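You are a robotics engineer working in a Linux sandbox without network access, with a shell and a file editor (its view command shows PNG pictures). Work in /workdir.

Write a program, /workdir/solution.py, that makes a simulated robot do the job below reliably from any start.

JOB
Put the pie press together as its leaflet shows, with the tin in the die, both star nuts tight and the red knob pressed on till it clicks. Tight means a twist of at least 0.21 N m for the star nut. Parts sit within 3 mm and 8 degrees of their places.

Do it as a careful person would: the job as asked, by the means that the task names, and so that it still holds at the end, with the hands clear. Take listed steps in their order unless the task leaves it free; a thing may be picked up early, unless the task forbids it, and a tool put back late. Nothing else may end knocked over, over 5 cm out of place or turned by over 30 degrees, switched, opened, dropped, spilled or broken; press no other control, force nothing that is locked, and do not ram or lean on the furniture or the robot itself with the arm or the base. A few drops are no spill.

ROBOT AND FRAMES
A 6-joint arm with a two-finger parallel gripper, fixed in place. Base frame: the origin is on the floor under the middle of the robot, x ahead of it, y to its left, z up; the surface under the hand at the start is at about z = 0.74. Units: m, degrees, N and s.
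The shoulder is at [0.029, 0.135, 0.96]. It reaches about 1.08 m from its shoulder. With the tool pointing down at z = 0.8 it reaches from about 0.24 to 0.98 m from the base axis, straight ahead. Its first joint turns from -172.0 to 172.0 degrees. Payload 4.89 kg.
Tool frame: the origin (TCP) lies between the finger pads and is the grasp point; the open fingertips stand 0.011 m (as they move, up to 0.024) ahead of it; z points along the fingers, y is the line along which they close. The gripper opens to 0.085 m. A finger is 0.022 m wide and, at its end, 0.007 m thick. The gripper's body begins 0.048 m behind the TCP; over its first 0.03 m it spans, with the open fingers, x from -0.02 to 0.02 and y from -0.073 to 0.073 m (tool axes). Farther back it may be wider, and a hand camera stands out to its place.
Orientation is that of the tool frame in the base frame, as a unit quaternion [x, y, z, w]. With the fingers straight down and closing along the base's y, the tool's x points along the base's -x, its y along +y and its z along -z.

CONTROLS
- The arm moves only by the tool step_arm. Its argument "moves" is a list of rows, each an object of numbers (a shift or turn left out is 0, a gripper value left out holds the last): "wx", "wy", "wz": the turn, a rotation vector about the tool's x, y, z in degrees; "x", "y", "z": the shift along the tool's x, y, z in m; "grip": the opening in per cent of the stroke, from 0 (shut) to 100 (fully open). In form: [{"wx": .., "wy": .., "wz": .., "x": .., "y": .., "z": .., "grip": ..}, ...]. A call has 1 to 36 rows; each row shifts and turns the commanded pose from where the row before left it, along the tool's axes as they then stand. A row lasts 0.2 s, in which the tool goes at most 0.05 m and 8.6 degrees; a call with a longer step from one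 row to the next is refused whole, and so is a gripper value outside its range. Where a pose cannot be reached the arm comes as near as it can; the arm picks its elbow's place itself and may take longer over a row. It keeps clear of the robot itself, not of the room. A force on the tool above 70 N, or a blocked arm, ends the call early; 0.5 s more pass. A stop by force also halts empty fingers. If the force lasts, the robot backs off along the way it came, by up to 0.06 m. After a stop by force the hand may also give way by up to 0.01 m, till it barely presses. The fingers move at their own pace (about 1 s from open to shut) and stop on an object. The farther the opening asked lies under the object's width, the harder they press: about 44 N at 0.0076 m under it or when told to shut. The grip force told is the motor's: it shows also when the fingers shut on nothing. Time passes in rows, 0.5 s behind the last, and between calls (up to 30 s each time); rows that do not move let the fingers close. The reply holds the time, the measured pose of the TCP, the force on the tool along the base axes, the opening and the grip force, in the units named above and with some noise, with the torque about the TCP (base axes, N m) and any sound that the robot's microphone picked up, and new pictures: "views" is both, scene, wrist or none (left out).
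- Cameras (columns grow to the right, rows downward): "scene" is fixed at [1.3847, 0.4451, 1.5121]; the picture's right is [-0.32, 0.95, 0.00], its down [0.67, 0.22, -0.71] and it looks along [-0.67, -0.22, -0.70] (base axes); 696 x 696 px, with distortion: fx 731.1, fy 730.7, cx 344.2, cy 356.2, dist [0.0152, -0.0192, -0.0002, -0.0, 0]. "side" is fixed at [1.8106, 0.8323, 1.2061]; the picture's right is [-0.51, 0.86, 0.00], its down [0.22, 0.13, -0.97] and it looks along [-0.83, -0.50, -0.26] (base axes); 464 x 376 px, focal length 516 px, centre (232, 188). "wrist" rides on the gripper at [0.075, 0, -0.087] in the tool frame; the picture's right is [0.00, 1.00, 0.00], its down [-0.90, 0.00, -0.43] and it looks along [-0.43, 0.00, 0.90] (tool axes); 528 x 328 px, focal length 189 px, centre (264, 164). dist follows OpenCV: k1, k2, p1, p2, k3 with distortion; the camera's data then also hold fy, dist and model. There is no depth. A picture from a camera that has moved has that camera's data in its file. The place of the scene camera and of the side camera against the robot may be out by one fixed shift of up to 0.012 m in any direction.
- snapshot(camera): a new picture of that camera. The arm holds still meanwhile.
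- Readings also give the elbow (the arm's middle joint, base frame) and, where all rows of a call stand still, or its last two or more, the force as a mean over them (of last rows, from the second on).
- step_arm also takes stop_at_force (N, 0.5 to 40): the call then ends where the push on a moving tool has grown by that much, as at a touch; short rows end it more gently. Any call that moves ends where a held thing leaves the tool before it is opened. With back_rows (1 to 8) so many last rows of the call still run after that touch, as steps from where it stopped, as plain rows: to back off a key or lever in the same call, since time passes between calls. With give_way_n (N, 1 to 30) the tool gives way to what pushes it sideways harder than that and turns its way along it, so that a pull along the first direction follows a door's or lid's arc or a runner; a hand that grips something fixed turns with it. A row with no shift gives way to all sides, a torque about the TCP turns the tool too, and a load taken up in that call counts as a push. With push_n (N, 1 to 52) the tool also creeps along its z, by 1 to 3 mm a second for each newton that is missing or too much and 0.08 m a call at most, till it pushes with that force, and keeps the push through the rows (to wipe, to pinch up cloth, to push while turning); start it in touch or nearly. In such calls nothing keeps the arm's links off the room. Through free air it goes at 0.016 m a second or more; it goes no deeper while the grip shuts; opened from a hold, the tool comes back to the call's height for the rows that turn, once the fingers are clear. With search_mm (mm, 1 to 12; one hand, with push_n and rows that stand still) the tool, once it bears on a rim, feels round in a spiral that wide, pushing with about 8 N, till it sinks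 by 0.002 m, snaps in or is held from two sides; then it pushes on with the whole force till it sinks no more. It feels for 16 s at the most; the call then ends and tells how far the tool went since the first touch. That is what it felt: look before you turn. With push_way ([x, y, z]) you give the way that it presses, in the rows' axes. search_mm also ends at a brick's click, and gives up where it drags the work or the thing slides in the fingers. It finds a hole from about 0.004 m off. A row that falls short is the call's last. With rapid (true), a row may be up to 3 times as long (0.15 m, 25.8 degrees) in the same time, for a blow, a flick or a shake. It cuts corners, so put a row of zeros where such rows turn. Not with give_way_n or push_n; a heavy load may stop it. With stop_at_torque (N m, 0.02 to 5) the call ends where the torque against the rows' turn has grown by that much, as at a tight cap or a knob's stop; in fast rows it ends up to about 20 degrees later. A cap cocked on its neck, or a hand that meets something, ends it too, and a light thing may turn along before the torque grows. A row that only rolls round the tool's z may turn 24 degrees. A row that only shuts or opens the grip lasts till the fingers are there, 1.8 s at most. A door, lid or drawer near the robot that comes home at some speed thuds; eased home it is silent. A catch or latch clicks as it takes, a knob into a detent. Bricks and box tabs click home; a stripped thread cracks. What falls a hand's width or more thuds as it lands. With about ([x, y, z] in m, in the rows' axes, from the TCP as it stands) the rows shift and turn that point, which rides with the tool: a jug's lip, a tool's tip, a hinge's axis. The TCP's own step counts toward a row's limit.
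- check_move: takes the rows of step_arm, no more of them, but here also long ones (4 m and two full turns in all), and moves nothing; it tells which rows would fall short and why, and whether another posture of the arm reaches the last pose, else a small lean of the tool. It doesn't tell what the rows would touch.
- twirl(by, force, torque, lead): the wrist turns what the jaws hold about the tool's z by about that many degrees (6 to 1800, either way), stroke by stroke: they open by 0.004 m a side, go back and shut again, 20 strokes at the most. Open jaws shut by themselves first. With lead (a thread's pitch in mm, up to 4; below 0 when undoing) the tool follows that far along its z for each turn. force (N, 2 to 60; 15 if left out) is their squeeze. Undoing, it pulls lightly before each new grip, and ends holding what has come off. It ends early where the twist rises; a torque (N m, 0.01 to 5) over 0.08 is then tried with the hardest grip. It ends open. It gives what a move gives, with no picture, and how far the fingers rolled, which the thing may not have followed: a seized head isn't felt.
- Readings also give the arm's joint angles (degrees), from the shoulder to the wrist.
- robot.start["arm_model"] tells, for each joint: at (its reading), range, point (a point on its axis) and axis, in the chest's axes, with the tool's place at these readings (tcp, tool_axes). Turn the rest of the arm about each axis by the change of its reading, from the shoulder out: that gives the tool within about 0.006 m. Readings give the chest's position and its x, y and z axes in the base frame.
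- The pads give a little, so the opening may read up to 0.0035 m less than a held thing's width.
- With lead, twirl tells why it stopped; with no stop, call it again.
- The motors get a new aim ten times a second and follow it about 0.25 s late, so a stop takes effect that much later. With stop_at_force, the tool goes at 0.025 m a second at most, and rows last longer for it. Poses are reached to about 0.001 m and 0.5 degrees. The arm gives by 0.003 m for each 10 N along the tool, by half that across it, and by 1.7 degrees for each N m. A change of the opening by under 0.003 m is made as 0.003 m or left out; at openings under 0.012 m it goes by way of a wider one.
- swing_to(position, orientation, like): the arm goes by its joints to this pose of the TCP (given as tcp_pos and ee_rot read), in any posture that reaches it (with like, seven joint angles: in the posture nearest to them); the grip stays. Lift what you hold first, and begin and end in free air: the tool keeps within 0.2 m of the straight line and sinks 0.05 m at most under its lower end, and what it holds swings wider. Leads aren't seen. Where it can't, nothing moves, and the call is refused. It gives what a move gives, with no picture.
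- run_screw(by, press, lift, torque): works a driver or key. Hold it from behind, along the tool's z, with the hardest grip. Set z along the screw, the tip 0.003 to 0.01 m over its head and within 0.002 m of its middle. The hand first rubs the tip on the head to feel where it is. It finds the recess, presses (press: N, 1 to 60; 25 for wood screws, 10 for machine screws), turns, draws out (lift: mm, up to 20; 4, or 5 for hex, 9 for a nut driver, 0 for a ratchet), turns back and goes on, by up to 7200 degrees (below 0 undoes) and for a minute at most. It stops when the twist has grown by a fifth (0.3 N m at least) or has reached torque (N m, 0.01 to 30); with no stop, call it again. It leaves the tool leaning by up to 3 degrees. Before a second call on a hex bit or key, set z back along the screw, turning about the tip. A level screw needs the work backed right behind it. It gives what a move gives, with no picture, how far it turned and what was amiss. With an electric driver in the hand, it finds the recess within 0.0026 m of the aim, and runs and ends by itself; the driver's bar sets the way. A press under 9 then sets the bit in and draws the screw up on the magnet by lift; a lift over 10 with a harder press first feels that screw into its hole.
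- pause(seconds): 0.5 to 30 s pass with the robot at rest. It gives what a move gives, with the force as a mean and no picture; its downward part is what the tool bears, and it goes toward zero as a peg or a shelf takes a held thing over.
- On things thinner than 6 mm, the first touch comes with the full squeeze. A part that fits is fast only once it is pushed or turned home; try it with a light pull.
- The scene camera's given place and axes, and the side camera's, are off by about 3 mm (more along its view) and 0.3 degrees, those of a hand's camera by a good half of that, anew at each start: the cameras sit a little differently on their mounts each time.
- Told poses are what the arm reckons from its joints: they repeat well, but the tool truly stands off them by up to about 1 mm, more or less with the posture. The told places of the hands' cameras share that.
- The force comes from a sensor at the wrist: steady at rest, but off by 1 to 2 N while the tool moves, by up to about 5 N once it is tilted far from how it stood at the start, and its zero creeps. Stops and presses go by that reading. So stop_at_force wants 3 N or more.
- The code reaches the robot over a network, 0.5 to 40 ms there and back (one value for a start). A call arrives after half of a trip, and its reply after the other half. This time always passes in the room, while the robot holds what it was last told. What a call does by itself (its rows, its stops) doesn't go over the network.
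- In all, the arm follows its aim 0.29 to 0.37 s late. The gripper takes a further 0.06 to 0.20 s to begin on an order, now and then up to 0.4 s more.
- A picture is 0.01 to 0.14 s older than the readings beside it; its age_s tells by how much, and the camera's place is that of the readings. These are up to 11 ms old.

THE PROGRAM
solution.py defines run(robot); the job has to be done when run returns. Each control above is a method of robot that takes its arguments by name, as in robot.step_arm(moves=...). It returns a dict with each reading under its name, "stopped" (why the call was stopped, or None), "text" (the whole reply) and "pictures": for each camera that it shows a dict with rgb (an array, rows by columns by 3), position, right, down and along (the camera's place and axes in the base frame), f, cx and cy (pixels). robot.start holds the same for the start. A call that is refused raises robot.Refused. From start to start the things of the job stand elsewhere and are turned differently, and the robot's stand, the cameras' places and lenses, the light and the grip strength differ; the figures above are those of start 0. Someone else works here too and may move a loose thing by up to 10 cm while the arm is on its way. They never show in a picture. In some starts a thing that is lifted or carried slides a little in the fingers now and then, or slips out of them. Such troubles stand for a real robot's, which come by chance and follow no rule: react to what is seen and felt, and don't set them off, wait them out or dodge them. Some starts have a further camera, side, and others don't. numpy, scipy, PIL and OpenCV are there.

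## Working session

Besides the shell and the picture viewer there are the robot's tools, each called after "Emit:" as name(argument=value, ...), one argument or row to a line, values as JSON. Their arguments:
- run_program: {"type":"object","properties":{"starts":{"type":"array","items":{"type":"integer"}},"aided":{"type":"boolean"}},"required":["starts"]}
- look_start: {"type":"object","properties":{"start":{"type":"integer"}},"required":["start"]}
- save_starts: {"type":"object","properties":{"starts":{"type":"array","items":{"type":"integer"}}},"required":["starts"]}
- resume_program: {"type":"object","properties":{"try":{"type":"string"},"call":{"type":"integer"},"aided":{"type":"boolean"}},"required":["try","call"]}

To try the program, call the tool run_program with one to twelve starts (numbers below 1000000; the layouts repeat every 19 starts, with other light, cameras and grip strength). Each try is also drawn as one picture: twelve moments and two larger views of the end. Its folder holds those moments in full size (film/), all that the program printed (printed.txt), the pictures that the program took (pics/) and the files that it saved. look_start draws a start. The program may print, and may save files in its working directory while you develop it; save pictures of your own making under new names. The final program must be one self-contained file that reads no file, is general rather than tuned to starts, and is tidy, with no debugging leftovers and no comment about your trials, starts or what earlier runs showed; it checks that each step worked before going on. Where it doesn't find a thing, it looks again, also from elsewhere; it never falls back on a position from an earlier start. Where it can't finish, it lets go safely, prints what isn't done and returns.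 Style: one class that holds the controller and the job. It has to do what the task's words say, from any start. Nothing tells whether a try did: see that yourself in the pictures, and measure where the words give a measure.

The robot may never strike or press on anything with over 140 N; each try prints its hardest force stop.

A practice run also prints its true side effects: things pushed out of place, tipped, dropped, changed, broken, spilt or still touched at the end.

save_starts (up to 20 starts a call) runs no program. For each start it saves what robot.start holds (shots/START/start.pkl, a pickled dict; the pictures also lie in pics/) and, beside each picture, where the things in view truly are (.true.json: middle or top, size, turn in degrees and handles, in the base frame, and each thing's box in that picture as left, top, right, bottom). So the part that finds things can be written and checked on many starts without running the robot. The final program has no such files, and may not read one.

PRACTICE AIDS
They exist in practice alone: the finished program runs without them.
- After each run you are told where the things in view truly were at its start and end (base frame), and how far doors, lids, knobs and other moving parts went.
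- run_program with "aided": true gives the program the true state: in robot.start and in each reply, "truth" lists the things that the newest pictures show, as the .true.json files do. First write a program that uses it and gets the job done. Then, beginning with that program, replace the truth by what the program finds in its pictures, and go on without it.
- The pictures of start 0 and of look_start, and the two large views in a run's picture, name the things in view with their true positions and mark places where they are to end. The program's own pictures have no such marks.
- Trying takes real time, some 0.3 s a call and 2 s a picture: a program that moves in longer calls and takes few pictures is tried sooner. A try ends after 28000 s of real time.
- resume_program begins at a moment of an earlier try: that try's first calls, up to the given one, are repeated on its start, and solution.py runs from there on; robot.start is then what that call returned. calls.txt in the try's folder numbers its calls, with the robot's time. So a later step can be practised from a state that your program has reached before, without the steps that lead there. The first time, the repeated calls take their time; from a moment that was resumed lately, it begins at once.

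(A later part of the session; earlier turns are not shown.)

```bash
cd /workdir && ls -la src src_ctx2 && wc -l src/*.py && cat build.sh exp.sh
```

```text
src:
total 76
drwxr-xr-x  2 agent agent  4096 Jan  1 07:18 .
drwxr-xr-x 10 agent agent  4096 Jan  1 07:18 ..
-rw-r--r--  1 agent agent  1982 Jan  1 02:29 a_geom.py
-rw-r--r--  1 agent agent  7664 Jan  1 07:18 b_shapes.py
-rw-r--r--  1 agent agent  1245 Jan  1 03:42 c_hand.py
-rw-r--r--  1 agent agent  6241 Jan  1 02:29 d_vision.py
-rw-r--r--  1 agent agent 11068 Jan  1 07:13 e_find.py
-rw-r--r--  1 agent agent  5381 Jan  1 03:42 f_room.py
-rw-r--r--  1 agent agent 23003 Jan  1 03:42 g_job.py

src_ctx2:
total 76
drwxr-xr-x  2 agent agent  4096 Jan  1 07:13 .
drwxr-xr-x 10 agent agent  4096 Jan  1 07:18 ..
-rw-r--r--  1 agent agent  1982 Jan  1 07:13 a_geom.py
-rw-r--r--  1 agent agent  7656 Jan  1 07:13 b_shapes.py
-rw-r--r--  1 agent agent  1245 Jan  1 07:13 c_hand.py
-rw-r--r--  1 agent agent  6241 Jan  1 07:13 d_vision.py
-rw-r--r--  1 agent agent  9343 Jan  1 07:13 e_find.py
-rw-r--r--  1 agent agent  5381 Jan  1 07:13 f_room.py
-rw-r--r--  1 agent agent 23003 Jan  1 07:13 g_job.py
   77 src/a_geom.py
  146 src/b_shapes.py
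   29 src/c_hand.py
  118 src/d_vision.py
  203 src/e_find.py
  111 src/f_room.py
  449 src/g_job.py
 1133 total
#!/bin/bash
cd /workdir; cat src/[a-z]_*.py > solution.py
[ "$1" = final ] || cat tracer.py >> solution.py
python3 -m py_compile solution.py
#!/bin/bash
# exp.sh file: solution = modules + tracer + experiment(job)
cd /workdir; cat src/[a-z]_*.py tracer.py $1 > solution.py; echo 'PiePress.run = experiment' >> solution.py; python3 -m py_compile solution.py
```

```bash
cd /workdir && cat src/a_geom.py src/b_shapes.py src/c_hand.py
```

```text
"""Puts the pie press together, following its leaflet.

The parts are known by their shapes. They are found in the pictures by colour and outline, measured
closely with the wrist camera (which first calibrates itself on the press), fitted by feel, and
checked by depth, force, sound and sight.

Lengths are in metres and angles in degrees; the tables of shapes are in millimetres.
Poses are 4 x 4 matrices. A part's own frame has its origin in the middle of its underside.
"""
from types import SimpleNamespace as Record

import cv2
import numpy as np
from scipy import ndimage
from scipy.spatial.transform import Rotation

MM = 0.001
UP = np.array([0.0, 0.0, 1.0])
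TABLE = 0.74


# ---------------------------------------------------------------------------- poses

def pose(position=(0, 0, 0), turn=(0, 0, 0)):
    """A pose from a position and a rotation vector."""
    out = np.eye(4)
    out[:3, :3] = Rotation.from_rotvec(np.array(turn, float), degrees=True).as_matrix()
    out[:3, 3] = position
    return out


def standing(x, y, z, yaw=0.0):
    return pose((x, y, z), (0, 0, yaw))


def inverse(frame):
    out = np.eye(4)
    out[:3, :3] = frame[:3, :3].T
    out[:3, 3] = -frame[:3, :3].T @ frame[:3, 3]
    return out


def apply(frame, points):
    return np.asarray(points, float) @ frame[:3, :3].T + frame[:3, 3]


def shifted(frame, shift):
    out = frame.copy()
    out[:3, 3] += shift
    return out


def turn_of(frame):
    return Rotation.from_matrix(frame[:3, :3]).as_rotvec(degrees=True)


def yaw_of(frame):
    return np.degrees(np.arctan2(frame[1, 0], frame[0, 0]))


def tilt_of(frame):
    return np.degrees(np.arccos(np.clip(frame[2, 2], -1, 1)))


def wrap(angle, period=360.0):
    return (angle + period / 2) % period - period / 2


def unit(vectors):
    return vectors / (np.linalg.norm(vectors, axis=-1, keepdims=True) + 1e-12)


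def apart(a, b):
    """The level distance between two poses."""
    return np.linalg.norm(a[:2, 3] - b[:2, 3])


# ---------------------------------------------------------------------------- shapes

CELL = 0.25  # mm, the grain of the look-up images that tell a solid's inside


def raster(outline, holes=()):
    """A test for points (in mm) that lie well inside an outline and outside its round holes."""
    low = np.min(outline, axis=0) - 1
    size = ((np.max(outline, axis=0) + 1 - low) / CELL).astype(int) + 1
    image = np.zeros(size[::-1], np.uint8)
    cv2.fillPoly(image, [np.round((outline - low) / CELL).astype(np.int32)], 1)
    for x, y, radius in holes:
        cv2.circle(image, [int(round(c)) for c in ((x, y) - low) / CELL], int(radius / CELL), 0, -1)
    image = cv2.erode(image, np.ones((5, 5), np.uint8)).astype(bool)

    def inside(a, b):
        column = np.clip((a - low[0]) / CELL + 0.5, 0, size[0] - 1).astype(int)
        row = np.clip((b - low[1]) / CELL + 0.5, 0, size[1] - 1).astype(int)
        return image[row, column]
    return inside


def circle(radius, spacing=1.5):
    """Outward directions round a circle."""
    angles = np.linspace(0, 2 * np.pi, int(np.clip(2 * np.pi * radius / spacing, 20, 72)), endpoint=False)
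    return np.stack([np.cos(angles), np.sin(angles), 0 * angles], axis=1)


def edge(points, normal_a, normal_b, crease):
    """Points on the line between two faces. A crease always shows, another edge only as an outline."""
    normal_a, normal_b = np.broadcast_to(normal_a, points.shape), np.broadcast_to(normal_b, points.shape)
    return np.column_stack([points * MM, unit(np.cross(normal_a, normal_b)), normal_a, normal_b,
                            np.full(len(points), float(crease))])


def lathe(profile, creases, x=0.0):
    """A solid of revolution. The (radius, height) profile runs up the outside and down the bore."""
    profile = np.array(profile, float)
    centre = np.array([x, 0.0, 0.0])
    sides = np.roll(profile, -1, axis=0) - profile
    normals = unit(np.stack([sides[:, 1], -sides[:, 0]], axis=1))
    edges = []
    for i, (radius, height) in enumerate(profile):
        if radius > 0:
            out = circle(radius)
            before, after = (out * n[0] + UP * n[1] for n in (normals[i - 1], normals[i]))
            edges.append(edge(centre + out * radius + UP * height, before, after, i in creases))
    section = raster(np.where(profile[:, :1] == 0, profile - (2, 0), profile))
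    return Record(edges=edges, walls=[(x, a, a + s) for a, s in zip(profile, sides) if s[1] > 2.5],
                  inside=lambda p: section(np.hypot(p[..., 0] - x, p[..., 1]), p[..., 2]))


def prism(outline, bottom, top, holes=(), spacing=3.0, crease=True):
    """An upright prism on an anticlockwise outline, with round holes (x, y, radius) through it."""
    ring = np.vstack([outline, outline[:1]])
    along = np.append(0, np.cumsum(np.linalg.norm(np.diff(ring, axis=0), axis=1)))

    def at(s):
        return np.stack([np.interp(s % along[-1], along, ring[:, k]) for k in (0, 1)] + [0 * s], axis=1)
    steps = np.arange(spacing / 2, along[-1], spacing)
    out = np.cross(unit(at(steps + 0.2) - at(steps - 0.2)), UP)
    edges = [edge(at(steps) + UP * top, out, UP, crease), edge(at(steps) + UP * bottom, out, -UP, False)]
    for x, y, radius in holes:
        out = circle(radius)
        edges += [edge((x, y, height) + out * radius, -out, face, True)
                  for height, face in ((top - 0.5, UP), (bottom + 0.5, -UP))]
    section = raster(outline, holes)
    return Record(edges=edges, walls=[], inside=lambda p: (
        section(p[..., 0], p[..., 1]) & (p[..., 2] > bottom + 0.4) & (p[..., 2] < top - 0.4)))


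def rounded(corners, radius):
    """The outline of a convex polygon with rounded corners, from the middles of its corner arcs."""
    rim = np.array(corners, float)[:, None] + radius * circle(50)[:, :2]
    return cv2.convexHull(rim.reshape(-1, 2).astype(np.float32))[:, 0].astype(float)


def mirrored(*corners):
    return [(sx * x, sy * y) for x, y in corners for sx in (1, -1) for sy in (1, -1)]


def star(mean, depth):
    angles = np.linspace(0, 2 * np.pi, 120, endpoint=False)
    return (mean + depth * np.cos(6 * angles))[:, None] * np.stack([np.cos(angles), np.sin(angles)], axis=1)


def shape(*solids, **facts):
    edges = np.vstack([e for solid in solids for e in solid.edges])
    return Record(solids=solids, edges=edges, height=edges[:, 2].max(), **facts)


POST = 72.0
POST_PROFILE = [(0, 19.5), (5.8, 19.5), (5.8, 117.3), (3.65, 124.4), (3.65, 139.3), (3, 140), (0, 140)]
SHAPES = {
    'base': shape(prism(rounded(mirrored((94.3, 49.4)), 1), 4, 16.2, crease=False),
                  lathe([(21.7, 19.5), (25.9, 19.5), (25.9, 25), (21.7, 24.4)], (2, 3)),
                  lathe(POST_PROFILE, (5,), POST), lathe(POST_PROFILE, (5,), -POST)),
    'die': shape(lathe([(0, 0), (19.7, 0), (19.7, 6), (29.7, 6), (29.7, 36), (26.1, 36), (19.7, 14.3), (0, 14.3)],
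                       (4, 5, 6))),
    'tin': shape(lathe([(0, 0), (18.4, 0), (24.8, 20.4), (24.5, 20.4), (18.6, 1.4), (0, 1.4)], (2, 4))),
    'plate': shape(prism(rounded(mirrored((80.9, 8.3), (20, 21.9)), 7), 0, 7.9,
                         [(0, 0, 22.85), (POST, 0, 6.75), (-POST, 0, 6.75)])),
    'punch': shape(lathe([(0, 0), (17, 0), (21.6, 20), (21.6, 36), (5.9, 36), (5.9, 110.4), (3.7, 111), (3.7, 123.2),
                          (3, 124), (0, 124)], (3, 8))),
    'sleeve': shape(lathe([(6.5, 0), (11.5, 0), (11.5, 42.7), (6.5, 42.3)], (2, 3))),
    'crosshead': shape(prism(rounded(mirrored((79.9, 8)), 8), 0, 15.6,
                             [(0, 0, 9.6), (POST, 0, 6.4), (-POST, 0, 6.4)])),
    'bush': shape(lathe([(6.5, 0), (9, 0), (9, 12), (14.65, 12), (14.65, 21.9), (6.8, 21.7)], (4, 5))),
    'nut': shape(prism(star(14.2, 1.25), 5, 15.8, [(0, 0, 4.25)], 1.5),
                 lathe([(4, 0), (10, 0), (10, 6), (4, 6)], ())),
    'collar': shape(lathe([(6.3, 0), (12.8, 0), (12.8, 11.8), (6.3, 11.6)], (2, 3))),
    'knob': shape(lathe([(4, 0), (11.5, 0), (11.5, 13), (19.5, 18), (19.5, 27.9), (14.8, 33), (6.5, 35), (0, 35),
                         (0, 12), (4, 12)], ())),
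}


def visible_edges(model, eye):
    """Points and directions of the edges that show from the point eye, in the shape's own frame."""
    rows = model.edges
    sight = eye - rows[:, :3]
    front_a, front_b = (sight * rows[:, 6:9]).sum(1) > 0, (sight * rows[:, 9:12]).sum(1) > 0
    found = [rows[np.where(rows[:, 12] > 0, front_a | front_b, front_a != front_b), :6]]
    for x, (r0, z0), (r1, z1) in (wall for solid in model.solids for wall in solid.walls):
        ex, ey, ez = eye / MM - (x, 0, 0)
        graze = (r0 + (r1 - r0) / (z1 - z0) * (ez - z0)) / max(np.hypot(ex, ey), 1e-6)
        if abs(graze) < 1:
            count = int((z1 - z0) / 2.5) + 1
            for angle in np.arctan2(ey, ex) + np.array([1, -1]) * np.arccos(graze):
                out = np.array([np.cos(angle), np.sin(angle), 0])
                start, run = out * r0 + (x, 0, z0), out * (r1 - r0) + UP * (z1 - z0)
                line = start + (np.arange(count)[:, None] + 0.5) / count * run
                found.append(np.column_stack([line * MM, np.tile(unit(run), (count, 1))]))
    found = np.vstack(found)
    found = found[~shadowed(model, found[:, :3], eye)]
    return found[:, :3], found[:, 3:]


RAY_STEPS = np.concatenate([np.arange(1.0, 12), np.arange(12.0, 60, 2), np.arange(60.0, 240, 4)])


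def shadowed(model, points, eye):
    """Which points the shape hides from the eye, all in the shape's own frame."""
    rays = points[:, None] / MM + unit(eye - points)[:, None] * RAY_STEPS[:, None]
    return np.any([solid.inside(rays).any(axis=1) for solid in model.solids], axis=0)


# ---------------------------------------------------------------------------- hand and arm

STROKE = 0.085
CAMERA_MOUNT = pose((0.075, 0, -0.087)) @ pose(turn=(0, -25.5, 0)) @ pose(turn=(0, 0, 90))


def per_cent(opening):
    return float(np.clip(opening / STROKE * 100, 0, 100))


def fingertip(width):
    """How far the fingertips stand ahead of the TCP at this opening."""
    return np.sqrt(0.0571 ** 2 - (width / 2 - 0.006) ** 2) - 0.0333


def hand_boxes(width):
    """The hand as boxes (low corner, high corner) in the tool frame: the pads come first."""
    half, tip = width / 2 / MM, fingertip(width) / MM
    finger = [[(-11, half, tip - 38), (11, half + 7, tip)],
              [(-8, half + 7, tip - 38), (8, half + 14, tip - 4)],
              [(-20, half, tip - 56), (20, half + 15, tip - 37)],
              [(-14, half, tip - 70), (14, half + 34, tip - 38)],
              [(-20, 0, -100), (20, max(half + 32, 68), tip - 66)],
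              [(-20, 0, -100), (20, half + 5, tip - 56 if half > 20 else -48)]]
    boxes = [box for (x0, y0, z0), (x1, y1, z1) in finger
             for box in ([(x0, y0, z0), (x1, y1, z1)], [(x0, -y1, z0), (x1, -y0, z1)])]
    return np.array(boxes + [[(-20, -25, -100), (20, 25, -47)]]) * MM
```

```bash
cd /workdir && cat src/d_vision.py src/e_find.py src/f_room.py
```

```text
# ---------------------------------------------------------------------------- pictures

def make_view(picture, tool=None, width=STROKE):
    """A picture with its gradients. A wrist picture keeps the tool's pose, a fixed one its own."""
    frame = np.eye(4)
    frame[:3, :3] = Rotation.from_matrix(
        np.column_stack([picture['right'], picture['down'], picture['along']])).as_matrix()
    frame[:3, 3] = picture['position']
    rgb = cv2.GaussianBlur(picture['rgb'].astype(np.float32), (0, 0), 0.6)
    slopes = [cv2.Scharr(rgb, -1, *axis, scale=1 / 32) for axis in ((1, 0), (0, 1))]
    return Record(rgb=rgb, slopes=slopes, level=cv2.GaussianBlur(rgb.mean(axis=2), (0, 0), 2.0) + 25,
                  camera=frame, tool=tool, width=width, dist=picture.get('dist'),
                  focal=np.array([picture['f'], picture.get('fy', picture['f'])]),
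                  centre=np.array([picture['cx'], picture['cy']]) - 0.5)


def project(view, points):
    """The pixels of points given in the camera's frame."""
    flat = points[..., :2] / np.maximum(points[..., 2:], 1e-3)
    if view.dist is not None:
        k1, k2, p1, p2, k3 = view.dist
        r2 = np.minimum((flat ** 2).sum(axis=-1, keepdims=True), 1.5)
        skew = 2 * flat * (flat @ (p2, p1))[..., None] + r2 * (p2, p1)
        flat = flat * (1 + k1 * r2 + k2 * r2 ** 2 + k3 * r2 ** 3) + skew
    return flat * view.focal + view.centre


def sample(image, pixels, how=cv2.INTER_LINEAR):
    """An image's values at a two-dimensional array of pixels."""
    return cv2.remap(image, np.clip(pixels, -9999, 9999).astype(np.float32), None, how,
                     borderMode=cv2.BORDER_REPLICATE)


def in_sight(view, points):
    """Which points (in the camera's frame) lie in the picture and are not behind the hand."""
    pixels = project(view, points)
    seen = (points[..., 2] > 0.02) & np.all((pixels > 3) & (pixels < np.array(view.rgb.shape[1::-1]) - 4), axis=-1)
    if view.tool is not None:
        mount = inverse(view.tool) @ view.camera
        rays = points @ mount[:3, :3].T + 1e-9
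        for low, high in hand_boxes(view.width):
            a, b = (low - MM - mount[:3, 3]) / rays, (high + MM - mount[:3, 3]) / rays
            enter, leave = np.minimum(a, b).max(axis=-1), np.maximum(a, b).min(axis=-1)
            seen &= (enter > leave) | (enter > 1) | (leave < 0)
    return seen


def outline_in(view, model, placed, covers=()):
    """The edges of a shape that a view shows: their points, pixels and normals in the picture.

    placed is the shape's pose in the camera's frame; covers are (shape, pose) pairs that may hide it.
    """
    points, directions = visible_edges(model, inverse(placed)[:3, 3])
    keep = in_sight(view, apply(placed, points))
    for other, where in covers:
        to_other = inverse(where) @ view.camera
        keep[keep] = ~shadowed(other, apply(to_other @ placed, points[keep]), to_other[:3, 3])
    points, directions = points[keep], directions[keep]
    pixels = project(view, apply(placed, points))
    along = unit(project(view, apply(placed, points + directions * 1e-4)) - pixels)
    return points, pixels, along[:, ::-1] * (1, -1)


def edge_strength(view, pixels, normals):
    """How clearly the picture has an edge with these normals at these pixels, and its contrast."""
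    du, dv = (sample(slope, pixels, cv2.INTER_CUBIC) for slope in view.slopes)
    nu, nv = normals[:, None, :1], normals[:, None, 1:]
    across = np.linalg.norm(du * nu + dv * nv, axis=-1)
    lengthwise = np.linalg.norm(dv * nu - du * nv, axis=-1)
    clear = np.maximum(across - 1.5 * lengthwise, 0) / sample(view.level, pixels)
    return clear / (clear + 0.05), across


def find_edges(view, pixels, normals, reach):
    """For each edge point, how far along its normal the picture's edge lies, and how clear that is."""
    steps = np.arange(-reach - 0.25, reach + 0.3, 0.25)
    clear, contrast = edge_strength(view, pixels[:, None] + steps[:, None] * normals[:, None], normals)
    peak = (contrast[:, 1:-1] >= contrast[:, :-2]) & (contrast[:, 1:-1] > contrast[:, 2:])
    merit = peak * clear[:, 1:-1] * np.exp(-0.5 * (steps[1:-1] / reach) ** 2)
    rows, best = np.arange(len(pixels)), merit.argmax(axis=1) + 1
    before, top, after = (contrast[rows, best + k] for k in (-1, 0, 1))
    between = np.clip(0.5 * (before - after) / np.minimum(before - 2 * top + after, -1e-6), -1, 1)
    return steps[best] + 0.25 * between, clear[rows, best] * peak[rows, best - 1]


def fit(model, views, place, spread, reaches=(4, 2.5, 1.5, 1.5), covers=()):
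    """Fits a shape's edges to pictures.

    place(x, view) gives the shape's pose in the camera's frame for the unknowns x, which are expected
    within spread of zero. Returns x, the share of the edges that the pictures confirm, and their number.
    """
    spread = np.array(spread, float)
    x, share, count = np.zeros(len(spread)), 0.0, 0
    for reach in reaches:
        matches = []
        for view in views:
            points, pixels, normals = outline_in(view, model, place(x, view), covers)
            if len(points) > 5:
                offsets, weights = find_edges(view, pixels, normals, reach)
                matches.append((view, points, normals, (pixels * normals).sum(axis=1) + offsets, weights))
        if not matches:
            return x, 0.0, 0

        def misses(y):
            return np.concatenate([(project(view, apply(place(y, view), points)) * normals).sum(axis=1) - goal
                                   for view, points, normals, goal, _ in matches])
        clear = np.concatenate([match[-1] for match in matches])
        miss = misses(x)
        slopes = np.column_stack([misses(x + step) - miss for step in np.diag(spread * 0.01)]) * 100
        for scale in np.array([0.6, 0.4, 0.3, 0.3]) * reach:
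            weights = clear / (1 + (miss / scale) ** 2) ** 2
            step = np.linalg.solve(slopes.T @ (slopes * weights[:, None]) + np.eye(len(x)),
                                   -slopes.T @ (weights * miss) - x / spread)
            x, miss = x + step * spread, miss + slopes @ step
        share, count = np.mean(np.minimum(clear / 0.5, 1) * np.exp(-0.5 * (miss / 0.7) ** 2)), len(miss)
    return x, share, count


# ---------------------------------------------------------------------------- finding things

# Each part's colour, the height of the face that shows it (mm), and the turn after which it looks the same.
LOOKS = {'base': ('green', 18, 180), 'plate': ('light', 8, 180), 'crosshead': ('green', 16, 180),
         'die': ('grey', 36, 0), 'punch': ('light', 36, 0), 'tin': ('grey', 20, 0), 'knob': ('red', 24, 0),
         'bush': ('brass', 20, 0), 'collar': ('light', 12, 0), 'sleeve': ('dark', 40, 0), 'nut': ('dark', 14, 60)}
# The tilts at which a part can come to rest. Some are the same either way up.
LIES = {'plate': (0,), 'crosshead': (0, 90), 'die': (0, 90, 180), 'punch': (0, 90, 101), 'tin': (0, 75, 180),
        'knob': (0, 64, 90, 180), 'bush': (0, 63, 90, 180), 'collar': (0, 90), 'sleeve': (0, 90), 'nut': (0, 90, 180)}


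def is_long(kind):
    return LOOKS[kind][2] == 180


def lying(kind, turn):
    """The pose of a part that is turned so and lies on the level plane, with its middle over the origin."""
    frame = pose(turn=turn)
    corners = apply(frame, SHAPES[kind].edges[:, :3])
    return shifted(frame, -apply(frame, UP * SHAPES[kind].height / 2) * (1, 1, 0) - UP * corners[:, 2].min())


def middle(kind, frame):
    return apply(frame, UP * SHAPES[kind].height / 2)


def ramp(values, zero, one):
    return np.clip((values - zero) / (one - zero), 0, 1)


def colours(view):
    """For each colour, how well each pixel has it, judged against the wood of the table."""
    if not hasattr(view, 'colours'):
        red, green, blue = np.moveaxis(np.log(view.rgb + 6), -1, 0)
        tones = np.stack([red - green, blue - green, green])
        wood = (tones[0] > 0.1) & (tones[0] < 0.45) & (tones[1] < -0.18) & (tones[1] > -0.62) & (tones[2] > 4)
        typical = np.median(tones[:, wood], axis=1) if wood.sum() > 500 else np.array([0.24, -0.35, 4.95])
        warm, cool, bright = (tones - typical[:, None, None]).astype(np.float32)
        maps = dict(green=ramp(warm, -0.29, -0.37), red=ramp(warm, 0.2, 0.35), brass=ramp(cool, -0.17, -0.32))
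        plain = (1 - maps['green']) * (1 - maps['red']) * (1 - maps['brass'])
        maps['grey'] = plain * ramp(cool, 0.1, 0.22)
        maps['light'] = maps['grey'] * ramp(bright, -0.8, -0.5)
        maps['dark'] = plain * ramp(bright + np.minimum(0.22 - cool, 0.2) * 2, -0.15, -0.55)
        maps['wood'] = (plain - maps['grey']) * ramp(bright, -1.1, -0.7)
        rows, columns = np.mgrid[:view.rgb.shape[0], :view.rgb.shape[1]]
        rays = np.dstack([(np.dstack([columns, rows]) - view.centre) / view.focal, np.ones(rows.shape)])[::2, ::2]
        maps['open'] = cv2.erode(cv2.resize(in_sight(view, rays).astype(np.float32), rows.shape[::-1]), None)
        view.colours = maps
    return view.colours


def colour_at(views, colour, points):
    """How well a two-dimensional array of points has a colour, over the views, and how well they are seen."""
    total, weight = 0.0, 1e-9
    for view in views:
        local = apply(inverse(view.camera), points)
        pixels = project(view, local)
        sharpness = np.minimum(view.focal[0] * MM / np.maximum(np.linalg.norm(local, axis=-1), 0.02), 0.8) ** 2
        seen = sample(colours(view)['open'], pixels) * (local[..., 2] > 0.02) * sharpness
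        total, weight = total + seen * sample(colours(view)[colour], pixels), weight + seen
    return (total / weight).astype(np.float32), weight


def level_grid(centre, radius, step, height):
    ticks = np.arange(-round(radius / step), round(radius / step) + 1) * step
    x, y = np.meshgrid(ticks + centre[0], ticks + centre[1])
    return np.dstack([x, y, np.full(x.shape, height)])


def footprint(model, frame, step):
    """A kernel that weighs what a shape covers from above against a band round it."""
    corners = apply(frame, model.edges[:, :3])[:, :2] / step
    half = int(np.abs(corners).max() + 0.012 / step) + 2
    inner = np.zeros((2 * half + 1,) * 2, np.uint8)
    cv2.fillConvexPoly(inner, np.round((cv2.convexHull(corners.astype(np.float32)) + half) * 16).astype(np.int32),
                       1, shift=4)
    away = ndimage.distance_transform_edt(1 - inner) * step
    band = (away > 0.003) & (away < 0.012)
    return (inner / inner.sum() - band / band.sum()).astype(np.float32)


def peaks(scores, count, spacing, least):
    """The rows and columns of the best local maxima."""
    rows, columns = np.nonzero((scores == ndimage.maximum_filter(scores, int(spacing) | 1)) & (scores > least))
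    found = []
    for k in np.argsort(-scores[rows, columns]):
        if len(found) < count and all(np.hypot(rows[k] - r, columns[k] - c) > spacing / 2 for r, c in found):
            found.append((rows[k], columns[k]))
    return found


def scan(model, views, place, spans, covers=()):
    """The unknowns, on a grid within spans of zero, at which a shape's edges meet the clearest edges."""
    axes = [np.linspace(-span, span, count) for span, count in spans]
    trials = np.stack(np.meshgrid(*axes), axis=-1).reshape(-1, len(spans))
    total, count = np.zeros(len(trials)), 1
    for view in views:
        points, pixels, normals = outline_in(view, model, place(0 * trials[0], view), covers)
        if len(points) > 5:
            some = slice(None, None, len(points) // 150 + 1)
            moved = [project(view, apply(place(step, view), points[some])) - pixels[some]
                     for step in np.diag([span / 10 for span, _ in spans])]
            tried = pixels[some, None] + np.einsum('tk,kpc->ptc', trials / [span / 10 for span, _ in spans], moved)
            total += edge_strength(view, tried, normals[some])[0].sum(axis=0)
            count += len(tried)
    return trials[total.argmax()], total.max() / count


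def moved(kind, frame, shift, turn):
    """A part's pose after a shift and a turn about its middle."""
    centre = middle(kind, frame)
    return pose(centre + shift, turn) @ shifted(frame, -centre)


def refine(kind, views, guesses, span=0.005, covers=()):
    """The pose of a part that rests near one of the guesses, the share of its edges confirmed, and their number."""
    model, period = SHAPES[kind], LOOKS[kind][2]
    turn = 7.0 if is_long(kind) or 5 < tilt_of(guesses[0]) < 175 else 5.0 if period else 0.01
    spans = [(span, 11), (span, 11), (turn, 5 if turn > 5 else 2)]

    def placer(start):
        return lambda x, view: inverse(view.camera) @ moved(kind, start, (x[0], x[1], 0), (0, 0, x[2]))

    def best_of(starts):
        trials = [(*scan(model, views, placer(start), spans, covers), start) for start in starts]
        x, _, start = max(trials, key=lambda trial: trial[1])
        return moved(kind, start, (x[0], x[1], 0), (0, 0, x[2]))
    start = best_of(guesses)
    if period == 60:
        start = best_of([start @ pose(turn=(0, 0, angle)) for angle in range(0, 60, 10)])
    x, share, count = fit(model, views, placer(start), (0.003, 0.003, turn), (2.5, 1.5, 1.5), covers)
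    return moved(kind, start, (x[0], x[1], 0), (0, 0, x[2])), share, count


def fit_freely(kind, views, guess, covers=()):
    """Like refine, for a part that may lie at any height and slant."""
    x, share, count = fit(SHAPES[kind], views, lambda y, view: inverse(view.camera) @ moved(kind, guess, y[:3], y[3:]),
                          [0.006] * 3 + [10] * 3, (8, 6, 4, 3, 2, 1.5, 1.5), covers)
    return moved(kind, guess, x[:3], x[3:]), share, count


def candidates(kind, views, centre, radius, level, tilt=0, count=5, step=0.0025, covers=()):
    """Where a part may lie at this tilt on a level within radius of centre: (merit, pose), the best first."""
    colour, height, _ = LOOKS[kind]
    lie = lying(kind, (tilt, 0, 0) if is_long(kind) else (0, tilt, 0))
    outline = apply(lie, SHAPES[kind].edges[:, :3])
    height = 0.7 * outline[:, 2].max() if tilt else height * MM
    grid = level_grid(centre, radius + np.abs(outline[:, :2]).max() + 0.015, step, level + height)
    image = colour_at(views, colour, grid)[0]
    yaws = np.arange(0, 180, 6) if is_long(kind) else np.arange(0, 360, 15) if tilt % 180 else np.zeros(1)
    scores = np.array([cv2.filter2D(image, -1, footprint(SHAPES[kind], pose(turn=(0, 0, yaw)) @ lie, step))
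                       for yaw in yaws])
    best = scores.max(axis=0) * (np.linalg.norm(grid[..., :2] - centre[:2], axis=-1) < radius)
    found = []
    for row, column in peaks(best, count, 0.03 / step, 0.2):
        likely = yaws[scores[:, row, column] >= best[row, column] * (1 if is_long(kind) else 0.75)]
        guesses = [standing(*grid[row, column, :2], level, yaw) @ lie for yaw in likely]
        near = sorted((view for view in views if in_sight(view, apply(inverse(view.camera), grid[row, column]))),
                      key=lambda view: np.linalg.norm(view.camera[:3, 3] - grid[row, column]) / view.focal[0])[:3]
        frame, share, edges = refine(kind, near, guesses, 0.006, covers)
        if edges > 20:
            foot = apply(frame, SHAPES[kind].edges[outline[:, 2] < 0.007, :3])
            around = foot + 0.012 * unit((foot - middle(kind, frame)) * (1, 1, 0))
            on_wood = ramp(colour_at(near, 'wood', around[None])[0].mean(), 0.1, 0.35)
            found.append((share * min(best[row, column] / 0.45, 1) * (0.6 + 0.4 * on_wood), frame))
    return sorted(found, key=lambda item: -item[0])


def on_leaflet(across, up):
    """Points of the leaflet's slanted face, in a frame under the red disc of its last panel."""
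    across, up = (np.ravel(values) for values in np.meshgrid(across, up))
    return np.column_stack([across - 120, (up - 50) * 0.454, up * 0.891]) * MM


LEAFLET_COLOURS = [('red', on_leaflet((113, 120, 127), (42, 50, 58))),
                   ('green', on_leaflet((60, 70, 170, 180), (21, 27, 74, 80))),
                   ('grey', on_leaflet((-205, 50, 191, 203), (20, 35, 50, 65, 80, 120, 160))),
                   ('grey', on_leaflet(np.arange(-110, 201, 15), (9,))),
                   ('wood', on_leaflet(np.arange(-200, 201, 20), (0,)) - (0, 0.004, 0))]


def find_leaflet(views, centre):
    """The leaflet's pose, or None."""
    def best_of(frames):
        scores = np.mean([colour_at(views, colour, np.array([apply(frame, points) for frame in frames]))[0].mean(1)
                          for colour, points in LEAFLET_COLOURS], axis=0)
        return scores.max(), frames[scores.argmax()]
    grid = level_grid(centre, 0.6, 0.004, TABLE + 0.0445)
    discs = peaks(ndimage.uniform_filter(colour_at(views, 'red', grid)[0], 5), 8, 8, 0.3)
    if not discs:
        return None
    score, frame = best_of([standing(*grid[disc][:2], TABLE, yaw) for disc in discs for yaw in range(0, 360, 3)])
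    for size in (0.003, 0.001):
        steps = np.arange(-2, 3) * size
        score, frame = best_of([frame @ standing(x, y, 0, turn * 400) for x in steps for y in steps for turn in steps])
    return frame if score > 0.6 else None


def find_base(views, centre, radius):
    found = candidates('base', views, centre, radius, TABLE, step=0.005)
    return found[0][1] if found and found[0][0] > 0.4 else None


# ---------------------------------------------------------------------------- reach and clearance

SHOULDER = np.array([0.06, 0.0, 0.96])
UPPER_ARM, FOREARM, SIDESTEP, WRIST, HAND = 0.425, 0.392, 0.134, 0.1, 0.242
ARM_RADIUS = 0.041
HAND_EXTRAS = np.array([[(56, -22, -125), (102, 22, -78)], [(-56, -36, -160), (102, 36, -110)],
                        [(-56, -36, -160), (40, 36, -78)]]) * MM


def down(position, yaw, lean=0.0):
    """A tool pose with the fingers down. At yaw 0 they close along y, and a lean points them ahead."""
    return standing(*position, yaw) @ pose(turn=(0, 180 - lean, 0))


def heading(tool):
    return np.degrees(np.arctan2(-tool[0, 1], tool[1, 1]))


def bearing(point):
    """The angle of the arm's first joint with its wrist over this point."""
    x, y = point[:2] - SHOULDER[:2]
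    return np.degrees(np.arctan2(y, x) - np.arcsin(min(SIDESTEP / np.hypot(x, y), 1)))


def posture(tool):
    """The arm with its tool at this pose: its spare reach, its wrist's roll and the axes of its links."""
    wrist = tool[:3, 3] - HAND * tool[:3, 2]
    angle = bearing(wrist)
    left = pose(turn=(0, 0, angle))[:3, 1]
    bend = wrist + WRIST * unit(np.cross(left, tool[:3, 2]))
    line = bend - SIDESTEP * left - SHOULDER
    length = np.linalg.norm(line)
    along = (length ** 2 + UPPER_ARM ** 2 - FOREARM ** 2) / (2 * length)
    elbow = SHOULDER + unit(line) * along + np.cross(unit(line), left) * np.sqrt(max(UPPER_ARM ** 2 - along ** 2, 0))
    links = [(tool[:3, 3] - 0.15 * tool[:3, 2], wrist), (wrist, bend), (bend, SHOULDER + line - 0.013 * left),
             (SHOULDER + line, elbow)]
    return Record(spare=UPPER_ARM + FOREARM - length, bearing=angle, roll=wrap(heading(tool) - angle), links=links)


def within_reach(tool):
    """The pose, drawn in toward the robot as far as is needed to reach it."""
    inward = unit((SHOULDER - tool[:3, 3]) * (1, 1, 0))
    for _ in range(60):
        if posture(tool).spare > 0.008:
            break
        tool = shifted(tool, 0.005 * inward)
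    return tool


def between(start, goal, step, turn=8.0):
    """Poses from start to goal, at most step and turn apart, that keep the wrist's roll within its range."""
    a, b = posture(start), posture(goal)
    swing = wrap(b.bearing - a.bearing) + b.roll - a.roll
    rest = turn_of(inverse(start) @ pose(turn=(0, 0, -swing)) @ goal)
    shift = goal[:3, 3] - start[:3, 3]
    count = int(max(np.linalg.norm(shift) / step, (abs(swing) + np.linalg.norm(rest)) / turn)) + 1
    poses = []
    for share in np.arange(1, count + 1) / count:
        poses.append(pose(turn=(0, 0, swing * share)) @ start @ pose(turn=rest * share))
        poses[-1][:3, 3] = start[:3, 3] + shift * share
    return poses


def clearance(tool, width, points, load=None):
    """How far the hand, the arm and what is held (a box in the tool frame) stay from the points."""
    boxes = np.concatenate([hand_boxes(width), HAND_EXTRAS] + ([] if load is None else [[load]]))
    local = apply(inverse(tool), points)
    local = local[np.all((local > boxes.min(axis=(0, 1)) - 0.03) & (local < boxes.max(axis=(0, 1)) + 0.03), axis=1)]
    outside = np.maximum(np.maximum(boxes[:, None, 0] - local, local - boxes[:, None, 1]), 0)
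    gap = np.sqrt((outside ** 2).sum(axis=-1).min(initial=0.03 ** 2))
    high = points[points[:, 2] > tool[2, 3] + 0.04]
    for a, b in posture(tool).links if len(high) else ():
        share = np.clip((high - a) @ (b - a) / ((b - a) @ (b - a)), 0, 1)
        gap = min(gap, np.linalg.norm(high - a - share[:, None] * (b - a), axis=1).min() - ARM_RADIUS)
    return gap


def skin(model):
    """Points spread over a shape's outside."""
    points = [model.edges[::2, :3]]
    for x, (r0, z0), (r1, z1) in (wall for solid in model.solids for wall in solid.walls):
        for share in np.arange(6, z1 - z0, 6) / (z1 - z0):
            points.append((circle(1)[::2] * (r0 + share * (r1 - r0)) + (x, 0, z0 + share * (z1 - z0))) * MM)
    return np.vstack(points)


SKINS = {kind: skin(model) for kind, model in SHAPES.items()}
LEAFLET_FACE = on_leaflet(np.linspace(-210, 210, 36), np.linspace(4, 301, 26))
LEAFLET_ENDS = on_leaflet((-210, 210), np.linspace(4, 301, 26))
LEAFLET_SKIN = np.vstack([LEAFLET_FACE] + [LEAFLET_ENDS + np.outer(0.17 - 0.22 * LEAFLET_ENDS[:, 2] - LEAFLET_ENDS[:, 1],
                                                                   (0, share, 0)) for share in np.arange(1, 9) / 8])


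def unknown_things(views, centre, known):
    """Points on the likely top of whatever covers the table, apart from the known point sets."""
    step = 0.01
    grid = level_grid(centre, 0.55, step, TABLE)
    looks = [colour_at([view], 'wood', grid) for view in views]
    clear = (np.max([share * (weight > 1e-3) for share, weight in looks], axis=0) > 0.6).astype(np.uint8)
    for points in known:
        hull = cv2.convexHull(np.round((points[:, :2] - grid[0, 0, :2]) / step).astype(np.int32))
        cv2.polylines(cv2.fillConvexPoly(clear, hull, 1), [hull], True, 1, 4)
    inland = ndimage.distance_transform_edt(1 - clear) * step
    return (grid + UP * np.minimum(2 * inland, 0.26)[..., None])[(inland > 0.015) & (inland < 0.16)]


def overlap(a, b):
    """Whether two point sets cover the same ground."""
    return cv2.intersectConvexConvex(*(cv2.convexHull(p[:, :2].astype(np.float32) / MM) for p in (a, b)))[0] > 40
```

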